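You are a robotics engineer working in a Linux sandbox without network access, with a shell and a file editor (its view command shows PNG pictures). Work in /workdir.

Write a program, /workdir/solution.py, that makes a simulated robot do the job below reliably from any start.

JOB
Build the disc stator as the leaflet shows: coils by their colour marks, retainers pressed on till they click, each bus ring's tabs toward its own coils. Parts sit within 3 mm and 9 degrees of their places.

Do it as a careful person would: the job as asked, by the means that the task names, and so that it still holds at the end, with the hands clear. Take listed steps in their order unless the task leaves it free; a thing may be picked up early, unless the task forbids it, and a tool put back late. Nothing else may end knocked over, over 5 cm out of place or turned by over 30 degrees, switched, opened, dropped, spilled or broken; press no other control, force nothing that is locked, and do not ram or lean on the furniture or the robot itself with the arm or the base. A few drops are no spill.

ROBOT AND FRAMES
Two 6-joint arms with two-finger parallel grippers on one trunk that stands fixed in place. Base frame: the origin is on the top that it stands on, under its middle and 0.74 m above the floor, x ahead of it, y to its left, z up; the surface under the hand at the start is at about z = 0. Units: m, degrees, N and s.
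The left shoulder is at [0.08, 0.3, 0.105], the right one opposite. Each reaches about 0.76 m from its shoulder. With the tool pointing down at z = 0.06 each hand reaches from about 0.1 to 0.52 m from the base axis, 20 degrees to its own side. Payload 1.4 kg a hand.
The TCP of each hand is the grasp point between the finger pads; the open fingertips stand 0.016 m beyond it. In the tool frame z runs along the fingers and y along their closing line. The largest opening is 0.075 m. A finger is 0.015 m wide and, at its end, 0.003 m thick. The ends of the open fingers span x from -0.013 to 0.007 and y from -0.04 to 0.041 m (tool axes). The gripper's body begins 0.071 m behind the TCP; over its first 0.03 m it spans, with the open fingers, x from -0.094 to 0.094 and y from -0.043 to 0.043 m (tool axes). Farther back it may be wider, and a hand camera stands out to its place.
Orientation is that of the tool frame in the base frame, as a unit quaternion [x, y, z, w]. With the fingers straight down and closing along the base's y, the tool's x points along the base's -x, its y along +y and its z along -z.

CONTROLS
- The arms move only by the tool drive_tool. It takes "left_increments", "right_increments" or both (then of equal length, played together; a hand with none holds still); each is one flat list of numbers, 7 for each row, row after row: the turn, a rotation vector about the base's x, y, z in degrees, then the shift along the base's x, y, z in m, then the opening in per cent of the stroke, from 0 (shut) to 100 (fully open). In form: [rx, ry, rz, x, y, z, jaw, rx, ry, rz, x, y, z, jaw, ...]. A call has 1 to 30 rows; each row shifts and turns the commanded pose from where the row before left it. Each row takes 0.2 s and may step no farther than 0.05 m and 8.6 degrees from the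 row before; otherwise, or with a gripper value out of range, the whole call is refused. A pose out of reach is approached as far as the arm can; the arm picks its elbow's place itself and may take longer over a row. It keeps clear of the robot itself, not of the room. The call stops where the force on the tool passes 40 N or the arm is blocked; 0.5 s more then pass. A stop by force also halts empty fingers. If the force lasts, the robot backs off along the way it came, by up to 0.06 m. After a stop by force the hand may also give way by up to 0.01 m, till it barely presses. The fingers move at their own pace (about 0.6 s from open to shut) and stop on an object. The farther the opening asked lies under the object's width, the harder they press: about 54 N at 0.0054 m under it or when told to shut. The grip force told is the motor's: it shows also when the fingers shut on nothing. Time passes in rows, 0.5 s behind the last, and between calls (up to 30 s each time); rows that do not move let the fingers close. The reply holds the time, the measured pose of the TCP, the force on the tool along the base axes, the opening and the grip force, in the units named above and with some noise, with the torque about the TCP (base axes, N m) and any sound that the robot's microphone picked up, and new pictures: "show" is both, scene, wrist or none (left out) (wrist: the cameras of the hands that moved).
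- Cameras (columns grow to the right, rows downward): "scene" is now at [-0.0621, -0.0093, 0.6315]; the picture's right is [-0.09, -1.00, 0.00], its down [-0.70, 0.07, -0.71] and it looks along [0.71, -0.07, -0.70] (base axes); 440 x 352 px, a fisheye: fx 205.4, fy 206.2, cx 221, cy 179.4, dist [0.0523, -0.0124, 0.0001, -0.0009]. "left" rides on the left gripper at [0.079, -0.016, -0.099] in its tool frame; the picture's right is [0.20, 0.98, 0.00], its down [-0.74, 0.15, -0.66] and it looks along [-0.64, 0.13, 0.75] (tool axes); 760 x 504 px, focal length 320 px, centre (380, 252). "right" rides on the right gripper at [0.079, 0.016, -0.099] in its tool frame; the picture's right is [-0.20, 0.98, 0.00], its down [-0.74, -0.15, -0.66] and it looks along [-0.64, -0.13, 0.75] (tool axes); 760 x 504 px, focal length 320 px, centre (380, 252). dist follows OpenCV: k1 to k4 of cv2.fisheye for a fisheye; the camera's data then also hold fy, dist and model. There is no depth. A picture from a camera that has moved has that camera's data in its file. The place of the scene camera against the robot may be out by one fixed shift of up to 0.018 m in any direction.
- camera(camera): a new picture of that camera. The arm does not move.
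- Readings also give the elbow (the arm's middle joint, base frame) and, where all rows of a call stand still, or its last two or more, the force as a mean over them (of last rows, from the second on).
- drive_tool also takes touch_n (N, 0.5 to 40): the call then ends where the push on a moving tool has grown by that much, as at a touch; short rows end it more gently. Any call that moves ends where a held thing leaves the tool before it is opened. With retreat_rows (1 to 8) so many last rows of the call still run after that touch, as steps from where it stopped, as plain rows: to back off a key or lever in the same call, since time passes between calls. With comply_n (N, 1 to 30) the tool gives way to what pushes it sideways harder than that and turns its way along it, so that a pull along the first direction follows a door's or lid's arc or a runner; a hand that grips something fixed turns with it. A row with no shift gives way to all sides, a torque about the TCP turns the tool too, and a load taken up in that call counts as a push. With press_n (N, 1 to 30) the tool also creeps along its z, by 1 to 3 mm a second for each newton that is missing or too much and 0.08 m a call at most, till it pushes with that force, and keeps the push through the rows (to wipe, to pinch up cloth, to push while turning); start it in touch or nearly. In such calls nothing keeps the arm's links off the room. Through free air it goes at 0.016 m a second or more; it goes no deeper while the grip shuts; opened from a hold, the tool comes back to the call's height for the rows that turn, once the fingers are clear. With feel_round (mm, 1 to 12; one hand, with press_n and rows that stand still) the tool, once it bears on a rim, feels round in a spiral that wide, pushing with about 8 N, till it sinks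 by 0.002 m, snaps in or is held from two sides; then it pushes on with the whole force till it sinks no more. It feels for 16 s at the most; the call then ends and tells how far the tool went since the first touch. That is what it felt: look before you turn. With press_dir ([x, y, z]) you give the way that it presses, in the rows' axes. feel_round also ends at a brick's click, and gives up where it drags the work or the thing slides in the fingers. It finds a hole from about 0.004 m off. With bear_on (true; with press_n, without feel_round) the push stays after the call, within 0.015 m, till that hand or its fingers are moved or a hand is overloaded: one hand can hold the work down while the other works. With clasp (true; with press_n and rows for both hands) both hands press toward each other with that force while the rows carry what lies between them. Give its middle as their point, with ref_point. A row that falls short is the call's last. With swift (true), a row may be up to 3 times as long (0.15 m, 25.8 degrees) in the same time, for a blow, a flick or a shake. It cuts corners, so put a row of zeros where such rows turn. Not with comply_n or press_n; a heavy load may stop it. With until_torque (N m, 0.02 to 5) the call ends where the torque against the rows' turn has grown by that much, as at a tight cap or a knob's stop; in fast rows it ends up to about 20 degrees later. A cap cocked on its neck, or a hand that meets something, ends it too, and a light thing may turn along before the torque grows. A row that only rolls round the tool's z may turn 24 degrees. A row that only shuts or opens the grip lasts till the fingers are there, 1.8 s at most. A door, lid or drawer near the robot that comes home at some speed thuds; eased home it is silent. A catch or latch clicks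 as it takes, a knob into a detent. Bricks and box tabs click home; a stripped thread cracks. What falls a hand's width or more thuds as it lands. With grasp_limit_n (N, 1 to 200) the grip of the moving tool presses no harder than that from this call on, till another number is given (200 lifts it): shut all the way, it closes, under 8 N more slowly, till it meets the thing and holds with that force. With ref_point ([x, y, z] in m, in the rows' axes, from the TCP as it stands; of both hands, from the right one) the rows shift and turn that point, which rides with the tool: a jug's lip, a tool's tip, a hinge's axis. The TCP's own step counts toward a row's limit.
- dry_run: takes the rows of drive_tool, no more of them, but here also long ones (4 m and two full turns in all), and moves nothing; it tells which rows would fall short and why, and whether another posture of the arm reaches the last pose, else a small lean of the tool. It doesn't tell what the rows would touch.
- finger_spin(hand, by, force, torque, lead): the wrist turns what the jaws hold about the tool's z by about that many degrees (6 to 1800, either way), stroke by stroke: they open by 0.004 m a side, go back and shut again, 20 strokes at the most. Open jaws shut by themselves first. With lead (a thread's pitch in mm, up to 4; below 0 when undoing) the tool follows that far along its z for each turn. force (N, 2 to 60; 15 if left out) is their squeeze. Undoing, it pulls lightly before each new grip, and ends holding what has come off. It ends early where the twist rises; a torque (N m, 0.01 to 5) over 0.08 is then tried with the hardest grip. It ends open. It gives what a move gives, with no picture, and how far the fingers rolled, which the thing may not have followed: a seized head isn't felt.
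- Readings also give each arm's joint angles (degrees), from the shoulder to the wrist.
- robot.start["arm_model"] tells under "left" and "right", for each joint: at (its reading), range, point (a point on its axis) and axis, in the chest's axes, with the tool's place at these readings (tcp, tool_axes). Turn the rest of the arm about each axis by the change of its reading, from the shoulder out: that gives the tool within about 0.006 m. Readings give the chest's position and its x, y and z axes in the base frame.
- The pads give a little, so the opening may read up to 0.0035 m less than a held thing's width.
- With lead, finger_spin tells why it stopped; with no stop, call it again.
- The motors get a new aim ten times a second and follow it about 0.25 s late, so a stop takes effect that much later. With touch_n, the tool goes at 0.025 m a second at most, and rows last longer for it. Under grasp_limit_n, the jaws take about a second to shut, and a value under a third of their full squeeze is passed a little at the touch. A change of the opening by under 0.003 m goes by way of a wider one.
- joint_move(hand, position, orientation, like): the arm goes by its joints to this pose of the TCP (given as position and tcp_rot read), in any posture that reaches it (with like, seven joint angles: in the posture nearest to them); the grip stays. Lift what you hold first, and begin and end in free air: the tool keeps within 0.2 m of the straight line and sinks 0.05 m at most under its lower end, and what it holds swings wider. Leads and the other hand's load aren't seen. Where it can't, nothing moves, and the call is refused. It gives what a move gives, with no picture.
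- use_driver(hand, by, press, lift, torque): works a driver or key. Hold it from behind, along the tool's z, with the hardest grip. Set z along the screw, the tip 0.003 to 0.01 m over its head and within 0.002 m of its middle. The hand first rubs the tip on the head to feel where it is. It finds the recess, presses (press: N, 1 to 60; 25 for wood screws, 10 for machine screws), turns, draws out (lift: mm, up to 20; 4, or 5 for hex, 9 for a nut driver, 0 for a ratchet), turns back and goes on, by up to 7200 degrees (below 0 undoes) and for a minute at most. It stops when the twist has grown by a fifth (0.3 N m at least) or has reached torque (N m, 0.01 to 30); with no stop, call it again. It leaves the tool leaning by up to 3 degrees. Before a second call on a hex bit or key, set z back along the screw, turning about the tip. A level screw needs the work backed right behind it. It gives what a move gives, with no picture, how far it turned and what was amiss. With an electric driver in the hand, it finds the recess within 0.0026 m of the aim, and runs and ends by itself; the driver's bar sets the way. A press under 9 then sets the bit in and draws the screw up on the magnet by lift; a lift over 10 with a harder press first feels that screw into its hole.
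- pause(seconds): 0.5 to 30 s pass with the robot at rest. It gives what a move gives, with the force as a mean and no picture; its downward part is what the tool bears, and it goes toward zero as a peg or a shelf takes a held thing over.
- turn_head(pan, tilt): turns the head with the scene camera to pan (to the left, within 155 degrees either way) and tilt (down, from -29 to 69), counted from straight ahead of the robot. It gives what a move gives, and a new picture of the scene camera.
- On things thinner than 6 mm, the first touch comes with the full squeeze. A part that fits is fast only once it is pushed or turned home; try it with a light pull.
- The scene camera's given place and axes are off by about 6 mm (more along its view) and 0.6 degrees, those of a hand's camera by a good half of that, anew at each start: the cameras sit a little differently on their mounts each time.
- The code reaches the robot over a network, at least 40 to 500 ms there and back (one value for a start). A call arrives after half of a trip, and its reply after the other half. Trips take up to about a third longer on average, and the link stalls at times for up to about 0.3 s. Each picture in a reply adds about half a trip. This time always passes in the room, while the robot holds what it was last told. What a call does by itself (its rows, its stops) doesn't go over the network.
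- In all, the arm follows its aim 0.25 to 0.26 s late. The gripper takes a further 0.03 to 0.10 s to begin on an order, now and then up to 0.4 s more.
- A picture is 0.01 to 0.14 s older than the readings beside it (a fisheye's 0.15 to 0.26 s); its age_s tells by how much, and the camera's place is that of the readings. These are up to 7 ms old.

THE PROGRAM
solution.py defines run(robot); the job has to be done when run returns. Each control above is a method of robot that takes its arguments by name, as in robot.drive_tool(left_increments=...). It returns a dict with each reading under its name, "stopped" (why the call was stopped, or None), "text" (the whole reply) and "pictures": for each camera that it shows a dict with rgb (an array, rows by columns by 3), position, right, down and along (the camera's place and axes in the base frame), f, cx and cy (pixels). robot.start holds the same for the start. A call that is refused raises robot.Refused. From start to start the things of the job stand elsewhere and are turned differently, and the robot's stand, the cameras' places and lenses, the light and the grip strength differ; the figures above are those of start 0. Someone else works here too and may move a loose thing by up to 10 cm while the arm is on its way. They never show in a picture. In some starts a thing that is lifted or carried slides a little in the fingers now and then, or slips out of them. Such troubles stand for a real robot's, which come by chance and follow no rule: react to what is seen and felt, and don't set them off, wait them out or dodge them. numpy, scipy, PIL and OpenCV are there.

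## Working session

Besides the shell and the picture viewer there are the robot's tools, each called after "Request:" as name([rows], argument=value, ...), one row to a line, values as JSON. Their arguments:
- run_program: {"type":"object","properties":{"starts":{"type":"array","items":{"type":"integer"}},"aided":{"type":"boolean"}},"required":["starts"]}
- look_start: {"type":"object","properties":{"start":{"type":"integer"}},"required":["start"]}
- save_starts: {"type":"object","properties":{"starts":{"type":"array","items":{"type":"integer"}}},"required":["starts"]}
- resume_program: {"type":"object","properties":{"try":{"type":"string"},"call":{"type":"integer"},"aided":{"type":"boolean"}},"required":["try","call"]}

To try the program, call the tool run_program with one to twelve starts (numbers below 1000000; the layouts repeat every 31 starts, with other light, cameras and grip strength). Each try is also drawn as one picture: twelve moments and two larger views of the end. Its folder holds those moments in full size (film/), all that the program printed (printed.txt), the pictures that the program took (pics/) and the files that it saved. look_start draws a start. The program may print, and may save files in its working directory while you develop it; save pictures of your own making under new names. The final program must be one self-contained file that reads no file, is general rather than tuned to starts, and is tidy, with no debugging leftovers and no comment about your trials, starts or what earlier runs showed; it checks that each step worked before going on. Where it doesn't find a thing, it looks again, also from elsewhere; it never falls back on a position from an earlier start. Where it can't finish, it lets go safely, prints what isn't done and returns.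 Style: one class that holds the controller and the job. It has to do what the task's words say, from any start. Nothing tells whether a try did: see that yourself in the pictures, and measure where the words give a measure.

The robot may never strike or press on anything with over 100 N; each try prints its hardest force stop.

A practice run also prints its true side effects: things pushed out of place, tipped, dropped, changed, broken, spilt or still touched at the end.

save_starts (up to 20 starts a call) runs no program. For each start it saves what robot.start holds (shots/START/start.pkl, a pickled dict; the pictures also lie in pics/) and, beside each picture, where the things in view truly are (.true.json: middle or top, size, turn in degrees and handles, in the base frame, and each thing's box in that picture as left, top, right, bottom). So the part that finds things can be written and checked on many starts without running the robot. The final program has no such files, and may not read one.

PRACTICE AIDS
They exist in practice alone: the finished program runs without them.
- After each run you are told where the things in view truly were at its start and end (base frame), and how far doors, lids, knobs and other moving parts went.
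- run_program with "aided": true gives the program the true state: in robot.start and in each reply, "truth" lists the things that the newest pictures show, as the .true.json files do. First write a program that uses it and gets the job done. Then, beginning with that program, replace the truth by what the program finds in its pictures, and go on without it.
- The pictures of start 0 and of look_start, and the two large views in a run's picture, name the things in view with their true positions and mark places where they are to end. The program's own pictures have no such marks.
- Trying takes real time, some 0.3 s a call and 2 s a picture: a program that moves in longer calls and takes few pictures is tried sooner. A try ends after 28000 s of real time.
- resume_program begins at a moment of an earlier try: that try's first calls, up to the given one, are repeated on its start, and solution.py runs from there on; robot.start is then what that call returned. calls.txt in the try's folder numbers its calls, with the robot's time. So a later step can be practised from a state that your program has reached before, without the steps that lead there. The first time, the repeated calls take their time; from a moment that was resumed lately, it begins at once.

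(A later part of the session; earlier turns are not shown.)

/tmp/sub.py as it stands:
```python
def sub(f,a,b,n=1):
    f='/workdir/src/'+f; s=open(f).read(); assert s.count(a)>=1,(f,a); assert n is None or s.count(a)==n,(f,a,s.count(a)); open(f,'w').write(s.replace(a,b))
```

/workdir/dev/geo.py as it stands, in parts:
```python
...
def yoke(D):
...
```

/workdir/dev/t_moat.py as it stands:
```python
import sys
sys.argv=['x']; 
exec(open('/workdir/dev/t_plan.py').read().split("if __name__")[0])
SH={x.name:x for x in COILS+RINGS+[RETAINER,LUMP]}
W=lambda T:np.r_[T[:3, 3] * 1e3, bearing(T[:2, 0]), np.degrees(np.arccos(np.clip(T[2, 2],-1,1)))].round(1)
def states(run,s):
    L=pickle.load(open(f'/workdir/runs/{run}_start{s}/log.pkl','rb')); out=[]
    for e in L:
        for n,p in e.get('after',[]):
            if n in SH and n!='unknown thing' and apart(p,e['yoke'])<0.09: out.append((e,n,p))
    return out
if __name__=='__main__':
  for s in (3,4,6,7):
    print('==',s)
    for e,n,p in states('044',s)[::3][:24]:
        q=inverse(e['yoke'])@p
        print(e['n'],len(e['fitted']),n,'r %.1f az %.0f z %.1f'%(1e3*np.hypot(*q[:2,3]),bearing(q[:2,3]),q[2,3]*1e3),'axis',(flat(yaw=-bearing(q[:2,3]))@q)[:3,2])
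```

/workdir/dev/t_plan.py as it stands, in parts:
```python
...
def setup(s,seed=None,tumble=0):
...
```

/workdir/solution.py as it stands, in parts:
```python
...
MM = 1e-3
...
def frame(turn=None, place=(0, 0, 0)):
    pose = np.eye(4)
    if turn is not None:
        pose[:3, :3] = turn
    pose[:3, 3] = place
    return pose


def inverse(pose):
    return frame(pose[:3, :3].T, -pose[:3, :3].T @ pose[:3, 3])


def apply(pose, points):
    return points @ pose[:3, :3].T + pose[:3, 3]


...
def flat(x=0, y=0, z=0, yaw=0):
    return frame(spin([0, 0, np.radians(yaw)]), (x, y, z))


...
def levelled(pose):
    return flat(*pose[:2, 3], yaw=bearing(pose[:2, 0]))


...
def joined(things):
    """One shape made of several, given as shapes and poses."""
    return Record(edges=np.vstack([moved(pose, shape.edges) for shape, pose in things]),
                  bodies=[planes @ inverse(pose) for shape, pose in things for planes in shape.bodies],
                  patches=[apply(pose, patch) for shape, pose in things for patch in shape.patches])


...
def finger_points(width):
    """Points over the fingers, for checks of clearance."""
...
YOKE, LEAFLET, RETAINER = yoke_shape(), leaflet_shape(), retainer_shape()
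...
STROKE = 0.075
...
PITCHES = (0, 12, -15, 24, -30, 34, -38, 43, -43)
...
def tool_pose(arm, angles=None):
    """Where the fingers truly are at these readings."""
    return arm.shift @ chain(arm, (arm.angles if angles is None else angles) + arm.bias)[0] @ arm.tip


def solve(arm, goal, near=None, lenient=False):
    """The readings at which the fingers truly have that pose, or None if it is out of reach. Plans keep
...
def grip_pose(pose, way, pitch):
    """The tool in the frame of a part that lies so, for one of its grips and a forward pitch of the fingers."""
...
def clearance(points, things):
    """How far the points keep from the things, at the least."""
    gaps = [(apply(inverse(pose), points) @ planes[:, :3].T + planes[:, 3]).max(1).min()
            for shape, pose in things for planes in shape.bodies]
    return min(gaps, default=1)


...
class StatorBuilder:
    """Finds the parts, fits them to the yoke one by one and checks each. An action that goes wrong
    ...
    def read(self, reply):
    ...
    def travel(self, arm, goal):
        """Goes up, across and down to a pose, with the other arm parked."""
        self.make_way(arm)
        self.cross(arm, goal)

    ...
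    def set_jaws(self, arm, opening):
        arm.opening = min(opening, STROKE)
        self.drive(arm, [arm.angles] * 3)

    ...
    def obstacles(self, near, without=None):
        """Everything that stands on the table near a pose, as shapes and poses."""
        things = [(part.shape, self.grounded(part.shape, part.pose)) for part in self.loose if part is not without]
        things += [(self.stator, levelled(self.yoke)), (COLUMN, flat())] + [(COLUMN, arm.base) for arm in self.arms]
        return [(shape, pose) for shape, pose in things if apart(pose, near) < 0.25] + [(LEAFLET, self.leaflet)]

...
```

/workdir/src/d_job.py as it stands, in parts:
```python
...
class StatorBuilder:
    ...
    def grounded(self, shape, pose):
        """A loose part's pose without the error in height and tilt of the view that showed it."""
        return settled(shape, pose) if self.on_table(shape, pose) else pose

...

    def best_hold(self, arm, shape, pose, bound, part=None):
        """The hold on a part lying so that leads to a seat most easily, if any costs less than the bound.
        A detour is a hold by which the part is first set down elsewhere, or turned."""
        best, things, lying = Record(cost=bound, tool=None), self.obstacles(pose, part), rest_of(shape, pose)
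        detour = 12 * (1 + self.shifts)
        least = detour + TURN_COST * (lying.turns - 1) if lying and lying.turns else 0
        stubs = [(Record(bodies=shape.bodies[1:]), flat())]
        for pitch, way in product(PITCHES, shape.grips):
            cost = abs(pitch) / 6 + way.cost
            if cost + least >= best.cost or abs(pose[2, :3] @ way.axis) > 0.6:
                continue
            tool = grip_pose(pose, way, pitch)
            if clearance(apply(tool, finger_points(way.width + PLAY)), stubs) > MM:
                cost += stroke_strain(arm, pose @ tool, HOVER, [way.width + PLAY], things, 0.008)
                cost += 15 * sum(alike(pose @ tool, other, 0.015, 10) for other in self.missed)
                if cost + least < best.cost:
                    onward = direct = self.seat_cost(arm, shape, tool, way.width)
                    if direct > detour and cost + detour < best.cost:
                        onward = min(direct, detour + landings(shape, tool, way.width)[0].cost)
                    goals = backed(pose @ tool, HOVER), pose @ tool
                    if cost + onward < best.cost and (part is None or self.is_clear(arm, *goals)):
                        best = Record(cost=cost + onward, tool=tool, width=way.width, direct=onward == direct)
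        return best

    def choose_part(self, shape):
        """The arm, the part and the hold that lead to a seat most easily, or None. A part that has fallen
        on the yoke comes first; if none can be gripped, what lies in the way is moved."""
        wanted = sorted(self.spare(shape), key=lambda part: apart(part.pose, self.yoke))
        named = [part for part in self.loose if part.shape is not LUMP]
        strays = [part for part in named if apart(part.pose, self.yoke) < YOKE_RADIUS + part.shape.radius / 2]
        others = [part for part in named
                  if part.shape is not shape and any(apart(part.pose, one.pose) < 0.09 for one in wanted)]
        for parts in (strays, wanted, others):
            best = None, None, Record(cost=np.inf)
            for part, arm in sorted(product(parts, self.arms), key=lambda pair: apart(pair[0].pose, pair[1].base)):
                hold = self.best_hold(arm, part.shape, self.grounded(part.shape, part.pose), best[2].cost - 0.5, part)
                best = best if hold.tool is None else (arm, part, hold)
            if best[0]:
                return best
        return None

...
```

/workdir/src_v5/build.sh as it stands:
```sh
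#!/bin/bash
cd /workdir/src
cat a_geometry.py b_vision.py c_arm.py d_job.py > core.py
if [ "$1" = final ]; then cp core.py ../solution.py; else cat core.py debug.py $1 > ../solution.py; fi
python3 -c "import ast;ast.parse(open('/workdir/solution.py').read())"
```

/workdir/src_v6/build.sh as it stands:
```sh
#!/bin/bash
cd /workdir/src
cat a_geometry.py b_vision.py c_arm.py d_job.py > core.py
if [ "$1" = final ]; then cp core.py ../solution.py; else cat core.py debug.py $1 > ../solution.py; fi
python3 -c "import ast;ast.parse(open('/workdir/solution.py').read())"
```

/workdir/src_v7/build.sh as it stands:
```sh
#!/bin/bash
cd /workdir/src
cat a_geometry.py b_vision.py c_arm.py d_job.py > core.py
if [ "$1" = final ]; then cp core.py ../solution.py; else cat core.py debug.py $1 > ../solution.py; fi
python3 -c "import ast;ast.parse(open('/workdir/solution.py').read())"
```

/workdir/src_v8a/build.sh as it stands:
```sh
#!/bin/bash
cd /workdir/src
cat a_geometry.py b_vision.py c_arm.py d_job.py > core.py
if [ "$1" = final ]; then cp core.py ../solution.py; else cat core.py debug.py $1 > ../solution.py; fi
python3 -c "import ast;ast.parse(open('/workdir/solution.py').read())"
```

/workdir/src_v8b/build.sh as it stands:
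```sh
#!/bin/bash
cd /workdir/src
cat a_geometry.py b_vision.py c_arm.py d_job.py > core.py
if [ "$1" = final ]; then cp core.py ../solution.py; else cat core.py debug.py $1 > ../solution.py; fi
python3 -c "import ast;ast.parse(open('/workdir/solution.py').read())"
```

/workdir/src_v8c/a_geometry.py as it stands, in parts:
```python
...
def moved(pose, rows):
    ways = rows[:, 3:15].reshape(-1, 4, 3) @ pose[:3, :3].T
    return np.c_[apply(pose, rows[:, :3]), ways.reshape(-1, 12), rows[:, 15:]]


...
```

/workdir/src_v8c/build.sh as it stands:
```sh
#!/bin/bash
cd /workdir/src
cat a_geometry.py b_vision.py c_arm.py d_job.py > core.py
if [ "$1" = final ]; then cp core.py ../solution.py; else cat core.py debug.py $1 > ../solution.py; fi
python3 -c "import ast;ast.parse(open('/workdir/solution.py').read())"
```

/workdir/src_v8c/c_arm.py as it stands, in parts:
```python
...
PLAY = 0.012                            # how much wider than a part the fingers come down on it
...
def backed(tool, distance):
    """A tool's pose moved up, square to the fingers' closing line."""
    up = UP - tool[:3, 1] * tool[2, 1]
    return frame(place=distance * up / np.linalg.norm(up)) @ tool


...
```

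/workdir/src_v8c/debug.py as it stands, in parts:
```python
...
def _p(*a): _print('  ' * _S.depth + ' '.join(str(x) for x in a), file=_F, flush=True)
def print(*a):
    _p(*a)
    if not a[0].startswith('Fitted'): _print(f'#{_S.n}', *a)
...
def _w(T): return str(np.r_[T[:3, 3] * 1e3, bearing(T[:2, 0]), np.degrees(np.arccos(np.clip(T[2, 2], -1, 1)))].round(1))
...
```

```bash
cd /workdir/src; ./build.sh >/dev/null; cp ../dev/final_v7.py ../solution.py; cd /workdir; cat > dev/t_moat2.py <<'EOF'
exec(open('/workdir/dev/t_moat.py').read().split("if __name__")[0])
def case(s,n):
    e,name,p=[x for x in states('044',s) if x[0]['n']==n and np.hypot(*(inverse(x[0]['yoke'])@x[2])[:2,3])<0.035][0]
    b=setup(s); b.yoke=e['yoke']; b.stator=joined([(YOKE,flat())]+[(SH[a],q) for a,q in e['fitted']]); b.loose=[Record(shape=SH[name],pose=p,view=None)]
    return b,SH[name],p
for s,n in ((3,584),(3,534),(4,611),(4,697),(4,602),(6,748),(7,650),(7,313)):
    b,shape,pose=case(s,n); things=b.obstacles(pose,b.loose[0]); out=[]
    for play in (4,6,12):
      best=[]
      for pitch,way,x,z in product(PITCHES,shape.grips,(-6,-3,0,3,6),(0,2.5)):
        if abs(pose[2,:3]@way.axis)>0.6: continue
        tool=pose@grip_pose(pose,way,pitch)@flat(x*MM,z=-z*MM)
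        g=clearance(apply(tool,finger_points(way.width+play*MM)),things)
        if g>-2*MM and any(solve(a,tool) is not None for a in b.arms): best.append((round(g*1e3,1),pitch,round(pose[2,:3]@way.axis,2),x,z))
      print(s,n,'play',play,sorted(best)[::-1][:5])
EOF
python3 dev/t_moat2.py 2>&1 | sed 's/np.float64//g'
```

```text
Traceback (most recent call last):
  File "/workdir/dev/t_moat2.py", line 1, in <module>
    exec(open('/workdir/dev/t_moat.py').read().split("if __name__")[0])
    ~~~~^^^^^^^^^^^^^^^^^^^^^^^^^^^^^^^^^^^^^^^^^^^^^^^^^^^^^^^^^^^^^^^
  File "<string>", line 3
    exec(open('/workdir/dev/t_plan.py').read().split("
                                                     ^
SyntaxError: unterminated string literal (detected at line 3)
```

```bash
cd /workdir; sed -i '1s/.*/exec(open("\/workdir\/dev\/t_moat.py").read().rsplit("if __name__",1)[0])/' dev/t_moat2.py; python3 dev/t_moat2.py 2>&1 | sed 's/np.float64//g'
```

```text
3 584 play 4 [((-0.7), 34, (0.0), -6, 2.5), ((-1.0), 34, (-0.0), -3, 2.5), ((-1.1), 24, (0.0), -6, 2.5), ((-1.4), 24, (-0.0), 0, 2.5), ((-1.5), 34, (0.0), -6, 0)]
3 584 play 6 [((-0.5), 24, (0.0), -6, 2.5), ((-0.8), 34, (0.0), -6, 2.5), ((-1.0), 34, (-0.0), -3, 2.5), ((-1.0), 24, (0.0), -6, 0), ((-1.1), 24, (-0.0), 0, 2.5)]
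3 584 play 12 [((-0.1), 43, (-0.0), -3, 2.5), ((-0.4), 24, (0.0), -6, 0), ((-0.5), 34, (-0.0), 0, 2.5), ((-0.6), 24, (-0.0), 3, 2.5), ((-0.6), 24, (-0.0), 0, 2.5)]
3 534 play 4 [((-0.7), 43, (0.0), -6, 2.5), ((-0.9), 24, (-0.0), -6, 2.5), ((-1.0), 24, (0.0), 0, 2.5), ((-1.1), 43, (0.0), -3, 2.5), ((-1.1), 34, (0.0), -3, 2.5)]
3 534 play 6 [((-0.3), 43, (0.0), -3, 2.5), ((-0.5), 24, (-0.0), -6, 2.5), ((-0.7), 34, (0.0), 0, 2.5), ((-0.7), 12, (0.0), 6, 0), ((-0.8), 24, (-0.0), -6, 0)]
3 534 play 12 [((1.0), 24, (0.0), 6, 2.5), ((0.9), 43, (0.0), 0, 2.5), ((0.8), 34, (0.0), 3, 2.5), ((0.5), 0, (-0.0), -3, 2.5), ((0.5), 0, (-0.0), -3, 0)]
4 611 play 4 [((0.7), 24, (-0.24), 6, 0), ((0.4), 43, (-0.24), 3, 2.5), ((0.4), 43, (-0.24), 0, 0), ((0.4), 34, (-0.24), 0, 0), ((0.3), 43, (-0.24), 3, 0)]
4 611 play 6 [((1.2), 43, (-0.24), 3, 0), ((1.2), 43, (-0.24), -3, 2.5), ((1.1), 43, (-0.24), 3, 2.5), ((1.1), 43, (-0.24), 0, 2.5), ((1.1), 34, (-0.24), 6, 2.5)]
4 611 play 12 [((1.1), 43, (-0.24), 6, 2.5), ((1.1), 43, (-0.24), 3, 2.5), ((1.1), 34, (-0.24), 6, 2.5), ((0.8), 43, (-0.24), 6, 0), ((0.8), 24, (-0.24), 6, 2.5)]
4 697 play 4 [((-0.2), 34, (-0.0), 0, 2.5), ((-0.4), 43, (-0.0), -3, 2.5), ((-0.4), 24, (-0.0), 3, 2.5), ((-0.4), 12, (0.0), -6, 2.5), ((-0.6), 12, (0.0), -6, 0)]
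4 697 play 6 [((-0.4), 24, (-0.0), 6, 2.5), ((-0.6), 24, (-0.0), 6, 0), ((-0.7), 12, (0.0), -6, 2.5), ((-0.8), 43, (-0.0), 6, 2.5), ((-0.8), 43, (-0.0), 3, 2.5)]
4 697 play 12 [((1.3), 43, (-0.0), 6, 2.5), ((0.8), -15, (0.0), -6, 2.5), ((0.3), -15, (0.0), -6, 0), ((0.0), 43, (-0.0), 6, 0), ((-0.1), 34, (-0.0), 6, 2.5)]
4 602 play 4 [((0.3), 43, (-0.23), 3, 0), ((0.2), 43, (-0.23), 6, 2.5), ((0.1), 43, (-0.23), 6, 0), ((0.1), 34, (-0.23), 3, 0), ((-0.0), 43, (-0.23), 0, 2.5)]
4 602 play 6 [((1.0), 43, (-0.23), 6, 0), ((0.9), 34, (-0.23), 3, 2.5), ((0.8), 0, (0.23), -6, 2.5), ((0.7), 43, (-0.23), 6, 2.5), ((0.7), 43, (-0.23), 3, 2.5)]
4 602 play 12 [((1.1), 43, (-0.23), 6, 2.5), ((1.0), 34, (-0.23), 6, 2.5), ((0.2), -15, (0.23), -6, 2.5), ((-0.0), 43, (-0.23), 3, 2.5), ((0.0), 24, (-0.23), 6, 2.5)]
6 748 play 4 [((3.6), 43, (-0.34), 6, 2.5), ((2.4), 43, (-0.34), 6, 0), ((2.2), 34, (-0.34), 6, 2.5), ((2.1), 43, (-0.34), 3, 2.5), ((1.3), 24, (-0.34), 6, 2.5)]
6 748 play 6 [((3.2), 43, (-0.34), 6, 2.5), ((1.9), 43, (-0.34), 6, 0), ((1.8), 34, (-0.34), 6, 2.5), ((1.6), 43, (-0.34), 3, 2.5), ((0.9), 24, (-0.34), 6, 2.5)]
6 748 play 12 [((2.0), 43, (-0.34), 6, 2.5), ((1.0), 43, (-0.34), 6, 0), ((0.8), 34, (-0.34), 6, 2.5), ((0.4), 43, (-0.34), 3, 2.5), ((-0.1), 24, (-0.34), 6, 2.5)]
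7 650 play 4 [((0.4), 34, (0.23), 6, 2.5), ((0.3), 43, (0.23), 0, 2.5), ((0.0), 34, (0.23), 6, 0), ((-0.1), 43, (0.23), 0, 0), ((-0.1), 24, (0.23), 6, 2.5)]
7 650 play 6 [((1.1), 43, (0.23), 0, 2.5), ((1.1), 34, (0.23), 6, 2.5), ((0.9), 34, (0.23), 6, 0), ((0.8), 43, (0.23), 0, 0), ((0.4), 24, (0.23), 6, 2.5)]
7 650 play 12 [((1.2), 43, (0.23), 3, 2.5), ((0.5), 43, (0.23), 6, 0), ((0.3), 43, (0.23), 6, 2.5), ((0.2), 43, (0.23), 0, 2.5), ((0.1), 34, (0.23), 6, 2.5)]
7 313 play 4 [((1.3), 34, (-0.03), 0, 2.5), ((1.1), 24, (-0.03), 6, 0), ((1.0), 43, (-0.03), 0, 2.5), ((0.9), 43, (-0.03), -3, 2.5), ((0.9), 34, (-0.03), 3, 2.5)]
7 313 play 6 [((1.8), 34, (-0.03), 3, 2.5), ((1.4), 43, (-0.03), 0, 2.5), ((1.3), 43, (-0.03), 6, 2.5), ((1.3), 34, (-0.03), 6, 0), ((1.1), 43, (-0.03), 6, 0)]
7 313 play 12 [((3.5), 43, (-0.03), 6, 2.5), ((2.7), 43, (-0.03), 6, 0), ((2.7), 34, (-0.03), 6, 2.5), ((2.4), 43, (-0.03), 3, 2.5), ((1.5), 34, (-0.03), 6, 0)]
```

```bash
cd /workdir/src; sed -n '/^def backed/,/^def /p' a_geometry.py c_arm.py | head -8; sed -n '/^def landings/,$p' c_arm.py; python3 - <<'EOF'
exec(open('/tmp/sub.py').read())
f='d_job.py'
sub(f,"def best_hold(self, arm, shape, pose, bound, part=None):","def best_hold(self, arm, shape, pose, bound, part=None, lenient=False):")
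sub(f,"[way.width + PLAY], things, 0.008)\n                cost += 15","[way.width + PLAY], things, 0.008, lenient)\n                cost += 15")
sub(f,'''on the yoke comes first; if none can be gripped, what lies in the way is moved."""''','''on the yoke comes first, even if the fingers graze it; if none can be gripped, what is in the way is moved."""''')
sub(f,"""        for parts in (strays, wanted, others):
""","""        for parts, lenient in ((strays, False), (strays, True), (wanted, False), (others, False)):
""")
sub(f,"""                hold = self.best_hold(arm, part.shape, self.grounded(part.shape, part.pose), best[2].cost - 0.5, part)
""","""                pose = self.grounded(part.shape, part.pose)
                hold = self.best_hold(arm, part.shape, pose, best[2].cost - 0.5, part, lenient)
""")
EOF
awk 'length>120' d_job.py; ./build.sh >/dev/null; cp ../dev/final_v7.py ../solution.py; cd /workdir; cat > dev/t_moat3.py <<'EOF'
exec(open("/workdir/dev/t_moat2.py").read().split("for s,n in")[0])
for s,n in ((3,584),(3,534),(3,309),(4,300),(4,611),(4,697),(4,602),(6,748),(7,650),(7,313)):
    b,shape,pose=case(s,n); b.missed=[]
    for k in range(4):
        b.seat_costs={}; t=time.time(); r=b.choose_part(shape)
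        if r is None: print(s,n,None); break
        arm,part,hold=r; tool=pose@hold.tool; things=b.obstacles(pose,part)
        gaps=[clearance(apply(backed(tool,h*MM),finger_points(hold.width+PLAY)),things)*1e3 for h in (0,4,8,12,16,20,30)]
        print(s,n,arm.name,'pitch %.0f'%np.degrees(np.arcsin(-tool[2,0])),'roll %.0f'%np.degrees(np.arcsin(tool[2,1])),'cost %.0f'%hold.cost,np.array(gaps),'%.1fs'%(time.time()-t))
        b.missed.append(tool)
EOF
python3 dev/t_moat3.py
```

```text
def backed(tool, distance):
    """A tool's pose moved up, square to the fingers' closing line."""
    up = UP - tool[:3, 1] * tool[2, 1]
    return frame(place=distance * up / np.linalg.norm(up)) @ tool


def grip_pose(pose, way, pitch):
def landings(shape, tool, width):
    """The poses in which a part so held can be let go on the table, each with the pose that it then tips
    into; the best first. The last resort is to let go with the fingers straight down."""
    options, back = [], -tool[:3, 2]
    for way, share in product(shape.rests + [rest(back, 3, 0)], (0, 0.5, 1)):
        pitch = np.degrees(np.arccos(np.clip(way.up @ back, -1, 1)))
        slack = min(share * way.slack, pitch)
        if pitch - slack <= 44 and (slack > 0 or share == 0):
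            up = spin(offset(flat(), aligning(way.up, back))[3:] * slack / max(pitch, 1e-6)) @ way.up
            pose = standing(shape, aligning(up, UP))
            fall = max(0, 1.1 * MM - headroom(pose @ tool, width + PLAY))
            if fall < 3.5 * MM or way.turns == 3:
                options.append(Record(pose=raised(pose, fall), final=standing(shape, pose @ aligning(way.up, up)),
                                      cost=TURN_COST * way.turns + (pitch - slack) / 6 + slack / 4 + 3 * fall / MM))
    return sorted(options, key=lambda option: option.cost)
3 584 left pitch -0 roll 0 cost 61 [-1.05 -0.9  -0.9  -0.9   0.16  0.16  4.82] 0.5s
3 584 left pitch 24 roll -0 cost 70 [-1.47 -1.47 -0.43 -0.42  0.71  1.3   6.45] 0.5s
3 584 left pitch 43 roll -0 cost 76 [-0.97 -0.45  0.73  1.7   1.7   1.82  4.53] 0.5s
3 584 left pitch -0 roll 0 cost 76 [-1.05 -0.9  -0.9  -0.9   0.16  0.16  4.82] 0.5s
3 534 left pitch 43 roll 0 cost 37 [-0.73 -0.73 -0.3  -0.3   1.26  2.91  6.65] 0.4s
3 534 left pitch 43 roll 0 cost 52 [-0.73 -0.73 -0.3  -0.3   1.26  2.91  6.65] 0.4s
3 534 left pitch 43 roll 0 cost 67 [-0.73 -0.73 -0.3  -0.3   1.26  2.91  6.65] 0.5s
3 534 left pitch 43 roll 0 cost 82 [-0.73 -0.73 -0.3  -0.3   1.26  2.91  6.65] 0.5s
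3 309 left pitch 34 roll -0 cost 38 [-1.12 -0.31  0.18  0.18  1.19  1.19  4.01] 0.4s
3 309 left pitch 34 roll -0 cost 53 [-1.12 -0.31  0.18  0.18  1.19  1.19  4.01] 0.4s
3 309 left pitch 0 roll 0 cost 63 [-1.46 -0.9  -0.9  -0.9  -0.9   0.17  3.44] 0.5s
3 309 left pitch 34 roll -0 cost 68 [-1.12 -0.31  0.18  0.18  1.19  1.19  4.01] 0.5s
4 300 left pitch 43 roll -0 cost 37 [-1.29 -1.12 -0.96  0.26  1.58  1.77  6.16] 0.4s
4 300 left pitch 43 roll -0 cost 52 [-1.29 -1.12 -0.96  0.26  1.58  1.77  6.16] 0.5s
4 300 left pitch 43 roll -0 cost 67 [-1.29 -1.12 -0.96  0.26  1.58  1.77  6.16] 0.5s
4 300 left pitch 43 roll -0 cost 82 [-1.29 -1.12 -0.96  0.26  1.58  1.77  6.16] 0.5s
4 611 None
4 697 None
4 602 None
6 748 None
7 650 left pitch 42 roll 13 cost 38 [-1.18 -0.62 -0.48 -0.5   0.35  0.94  2.9 ] 0.3s
7 650 left pitch 42 roll 13 cost 53 [-1.18 -0.62 -0.48 -0.5   0.35  0.94  2.9 ] 0.3s
7 650 left pitch 42 roll 13 cost 68 [-1.18 -0.62 -0.48 -0.5   0.35  0.94  2.9 ] 0.3s
7 650 left pitch 42 roll 13 cost 83 [-1.18 -0.62 -0.48 -0.5   0.35  0.94  2.9 ] 0.3s
7 313 left pitch 43 roll -2 cost 37 [-0.84 -0.77 -0.42  0.15  0.04  1.69  5.7 ] 0.4s
7 313 left pitch 43 roll -2 cost 52 [-0.84 -0.77 -0.42  0.15  0.04  1.69  5.7 ] 0.4s
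7 313 left pitch 43 roll -2 cost 67 [-0.84 -0.77 -0.42  0.15  0.04  1.69  5.7 ] 0.4s
7 313 left pitch 43 roll -2 cost 82 [-0.84 -0.77 -0.42  0.15  0.04  1.69  5.7 ] 0.4s
```

```bash
cd /workdir/src; python3 - <<'EOF'
exec(open('/tmp/sub.py').read())
f='d_job.py'
sub(f,'''        A detour is a hold by which the part is first set down elsewhere, or turned."""''','''        A detour is a hold by which the part is first set down elsewhere, or turned. Where room is tight, the
        fingers may take it less deep and off its middle, and graze what is beside it."""''')
sub(f,"bound, part=None, lenient=False):","bound, part=None, tight=False):")
sub(f,"things, 0.008, lenient)\n                cost += 15","things, 0.008, tight)\n                cost += 15")
sub(f,'''        for pitch, way in product(PITCHES, shape.grips):
            cost = abs(pitch) / 6 + way.cost
''','''        shifts = [flat(x * MM, z=-2 * MM) for x in (0, 5, -5)] if tight else [flat()]
        for pitch, way, shift in product(PITCHES, shape.grips, shifts):
            cost = abs(pitch) / 6 + way.cost
''')
sub(f,"            tool = grip_pose(pose, way, pitch)\n            if clearance","            tool = grip_pose(pose, way, pitch) @ shift\n            if clearance")
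sub(f,'''on the yoke comes first, even if the fingers graze it; if none can be gripped, what is in the way is moved."""''','''on the yoke comes first; if none can be gripped, what lies in the way is moved."""''')
sub(f,"for parts, lenient in (","for parts, tight in (")
sub(f,"best[2].cost - 0.5, part, lenient)","best[2].cost - 0.5, part, tight)")
EOF
awk 'length>120' d_job.py; ./build.sh >/dev/null; cp ../dev/final_v7.py ../solution.py; cd /workdir; python3 dev/t_moat3.py
```

```text
3 584 left pitch 24 roll 0 cost 39 [-1.28 -0.37 -0.24  1.23  2.7   3.83  7.16] 0.9s
3 584 left pitch 24 roll 0 cost 54 [-1.28 -0.37 -0.24  1.23  2.7   3.83  7.16] 1.0s
3 584 left pitch -0 roll 0 cost 61 [-0.9  -0.9  -0.9  -0.9   0.16  0.16  5.46] 1.0s
3 584 left pitch 12 roll 0 cost 64 [-0.27  0.77  1.12  1.66  2.49  2.81  5.8 ] 1.1s
3 534 left pitch 43 roll 0 cost 36 [0.58 0.58 0.91 0.91 2.55 3.91 6.73] 1.0s
3 534 left pitch 24 roll 0 cost 37 [0.28 0.31 1.42 2.39 2.79 3.69 6.64] 1.0s
3 534 left pitch 43 roll 0 cost 51 [0.58 0.58 0.91 0.91 2.55 3.91 6.73] 1.0s
3 534 left pitch 24 roll 0 cost 52 [0.28 0.31 1.42 2.39 2.79 3.69 6.64] 1.0s
3 309 left pitch 34 roll -0 cost 38 [-1.23 -0.83  0.43  1.48  1.48  1.72  4.49] 0.8s
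3 309 left pitch 34 roll -0 cost 53 [-1.23 -0.83  0.43  1.48  1.48  1.72  4.49] 0.8s
3 309 left pitch 0 roll 0 cost 62 [-1.45 -0.9  -0.9  -0.9  -0.53  0.16  4.09] 0.9s
3 309 left pitch 12 roll 0 cost 66 [-1.21 -0.82  0.5   1.58  1.59  2.44  4.48] 0.9s
4 300 left pitch 43 roll -0 cost 34 [2.21 2.37 2.54 2.7  2.7  4.68 6.12] 0.9s
4 300 left pitch 24 roll -0 cost 38 [-0.97 -0.5   0.84  1.52  2.19  3.8   6.09] 0.9s
4 300 left pitch 43 roll -0 cost 49 [2.21 2.37 2.54 2.7  2.7  4.68 6.12] 1.0s
4 300 left pitch 24 roll -0 cost 53 [-0.97 -0.5   0.84  1.52  2.19  3.8   6.09] 1.0s
4 611 left pitch 42 roll -14 cost 37 [-0.33  0.02  0.23  1.02  1.48  3.28  5.5 ] 0.7s
4 611 left pitch 23 roll -14 cost 38 [0.29 1.48 1.91 1.81 1.88 2.45 3.38] 0.7s
4 611 left pitch 42 roll -14 cost 52 [-0.33  0.02  0.23  1.02  1.48  3.28  5.5 ] 0.7s
4 611 left pitch 23 roll -14 cost 53 [0.29 1.48 1.91 1.81 1.88 2.45 3.38] 0.8s
4 697 left pitch 43 roll -0 cost 36 [0.48 0.65 0.83 2.08 3.34 3.86 5.57] 1.0s
4 697 left pitch 43 roll -0 cost 51 [0.48 0.65 0.83 2.08 3.34 3.86 5.57] 1.0s
4 697 left pitch 43 roll -0 cost 66 [0.48 0.65 0.83 2.08 3.34 3.86 5.57] 1.1s
4 697 left pitch -15 roll 0 cost 66 [-0.01 -0.    0.    0.01  2.94  2.95  5.26] 1.1s
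4 602 left pitch 42 roll -14 cost 37 [-0.59  0.45  0.31  0.47  0.88  2.51  4.93] 0.7s
4 602 left pitch 23 roll -14 cost 39 [-0.99  0.01  0.42  1.42  2.43  2.84  3.43] 0.7s
4 602 left pitch 42 roll -14 cost 52 [-0.59  0.45  0.31  0.47  0.88  2.51  4.93] 0.7s
4 602 left pitch 23 roll -14 cost 54 [-0.99  0.01  0.42  1.42  2.43  2.84  3.43] 0.7s
6 748 left pitch 40 roll -20 cost 36 [ 1.57  1.31  1.13  2.64  3.97  6.97 13.42] 0.2s
6 748 left pitch 23 roll -20 cost 38 [-0.25 -0.62  0.59  2.44  4.61  7.46 15.05] 0.2s
6 748 left pitch 40 roll -20 cost 51 [ 1.57  1.31  1.13  2.64  3.97  6.97 13.42] 0.2s
6 748 left pitch 23 roll -20 cost 53 [-0.25 -0.62  0.59  2.44  4.61  7.46 15.05] 0.2s
7 650 left pitch 42 roll 13 cost 37 [-0.14 -0.53  0.24  0.42  0.99  0.91  4.3 ] 0.6s
7 650 left pitch 32 roll -17 cost 40 [-1.28 -0.86 -1.   -1.69 -1.44 -0.49  1.6 ] 0.6s
7 650 left pitch 23 roll 13 cost 40 [-1.35 -0.35 -0.1   0.29  0.78  0.61  4.11] 0.7s
7 650 left pitch 23 roll -17 cost 44 [-0.83 -0.94 -1.4  -1.94 -1.69 -1.01  0.91] 0.7s
7 313 left pitch 43 roll -2 cost 33 [3.25 3.32 3.03 3.07 3.11 3.15 7.11] 0.8s
7 313 left pitch 24 roll -2 cost 38 [-1.01 -0.26  0.64  1.47  1.57  2.47  6.82] 0.8s
7 313 left pitch 43 roll -2 cost 48 [3.25 3.32 3.03 3.07 3.11 3.15 7.11] 0.8s
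7 313 left pitch 24 roll -2 cost 53 [-1.01 -0.26  0.64  1.47  1.57  2.47  6.82] 0.9s
```

```bash
cd /workdir/src; cat > exp_l.py <<'EOF'

_insert = StatorBuilder.insert
def _dropper(self, arm, seat, target):
    if not hasattr(self, '_rng'):
        self._rng = np.random.default_rng(int(abs(self.yoke[0, 3]) * 1e6))
        r = self._rng
        self._drops = {int(r.choice([12, 11, 10, 0, 0, 0])), int(r.choice([9, 8, 7])), 4, int(r.choice([3, 2, 1]))}
    n = len(self.seats)
    if n in self._drops:
        self._drops.discard(n)
        shape = arm.held.shape
        for _ in range(20):
            radius = self._rng.uniform(0.024, 0.036) if shape is RETAINER else self._rng.uniform(0.02, 0.06)
            spot = flat(yaw=self._rng.uniform(0, 360)) @ flat(radius)
            pose = frame(target[:3, :3], (*spot[:2, 3], 0.09))
            goal = levelled(self.yoke) @ pose @ inverse(arm.held.pose)
            if solve(arm, goal) is not None: break
        self.travel(arm, goal)
        _p('DROP', shape.name, _w(pose))
        self.lost, arm.held = tool_pose(arm), None
        self.set_jaws(arm, STROKE)
        raise RuntimeError('FIXTURE dropped it')
    return _insert(self, arm, seat, target)
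StatorBuilder.insert = _dropper
EOF
./build.sh exp_l.py; python3 -c "import ast;ast.parse(open('/workdir/solution.py').read())"
```

```text
(no output)
```

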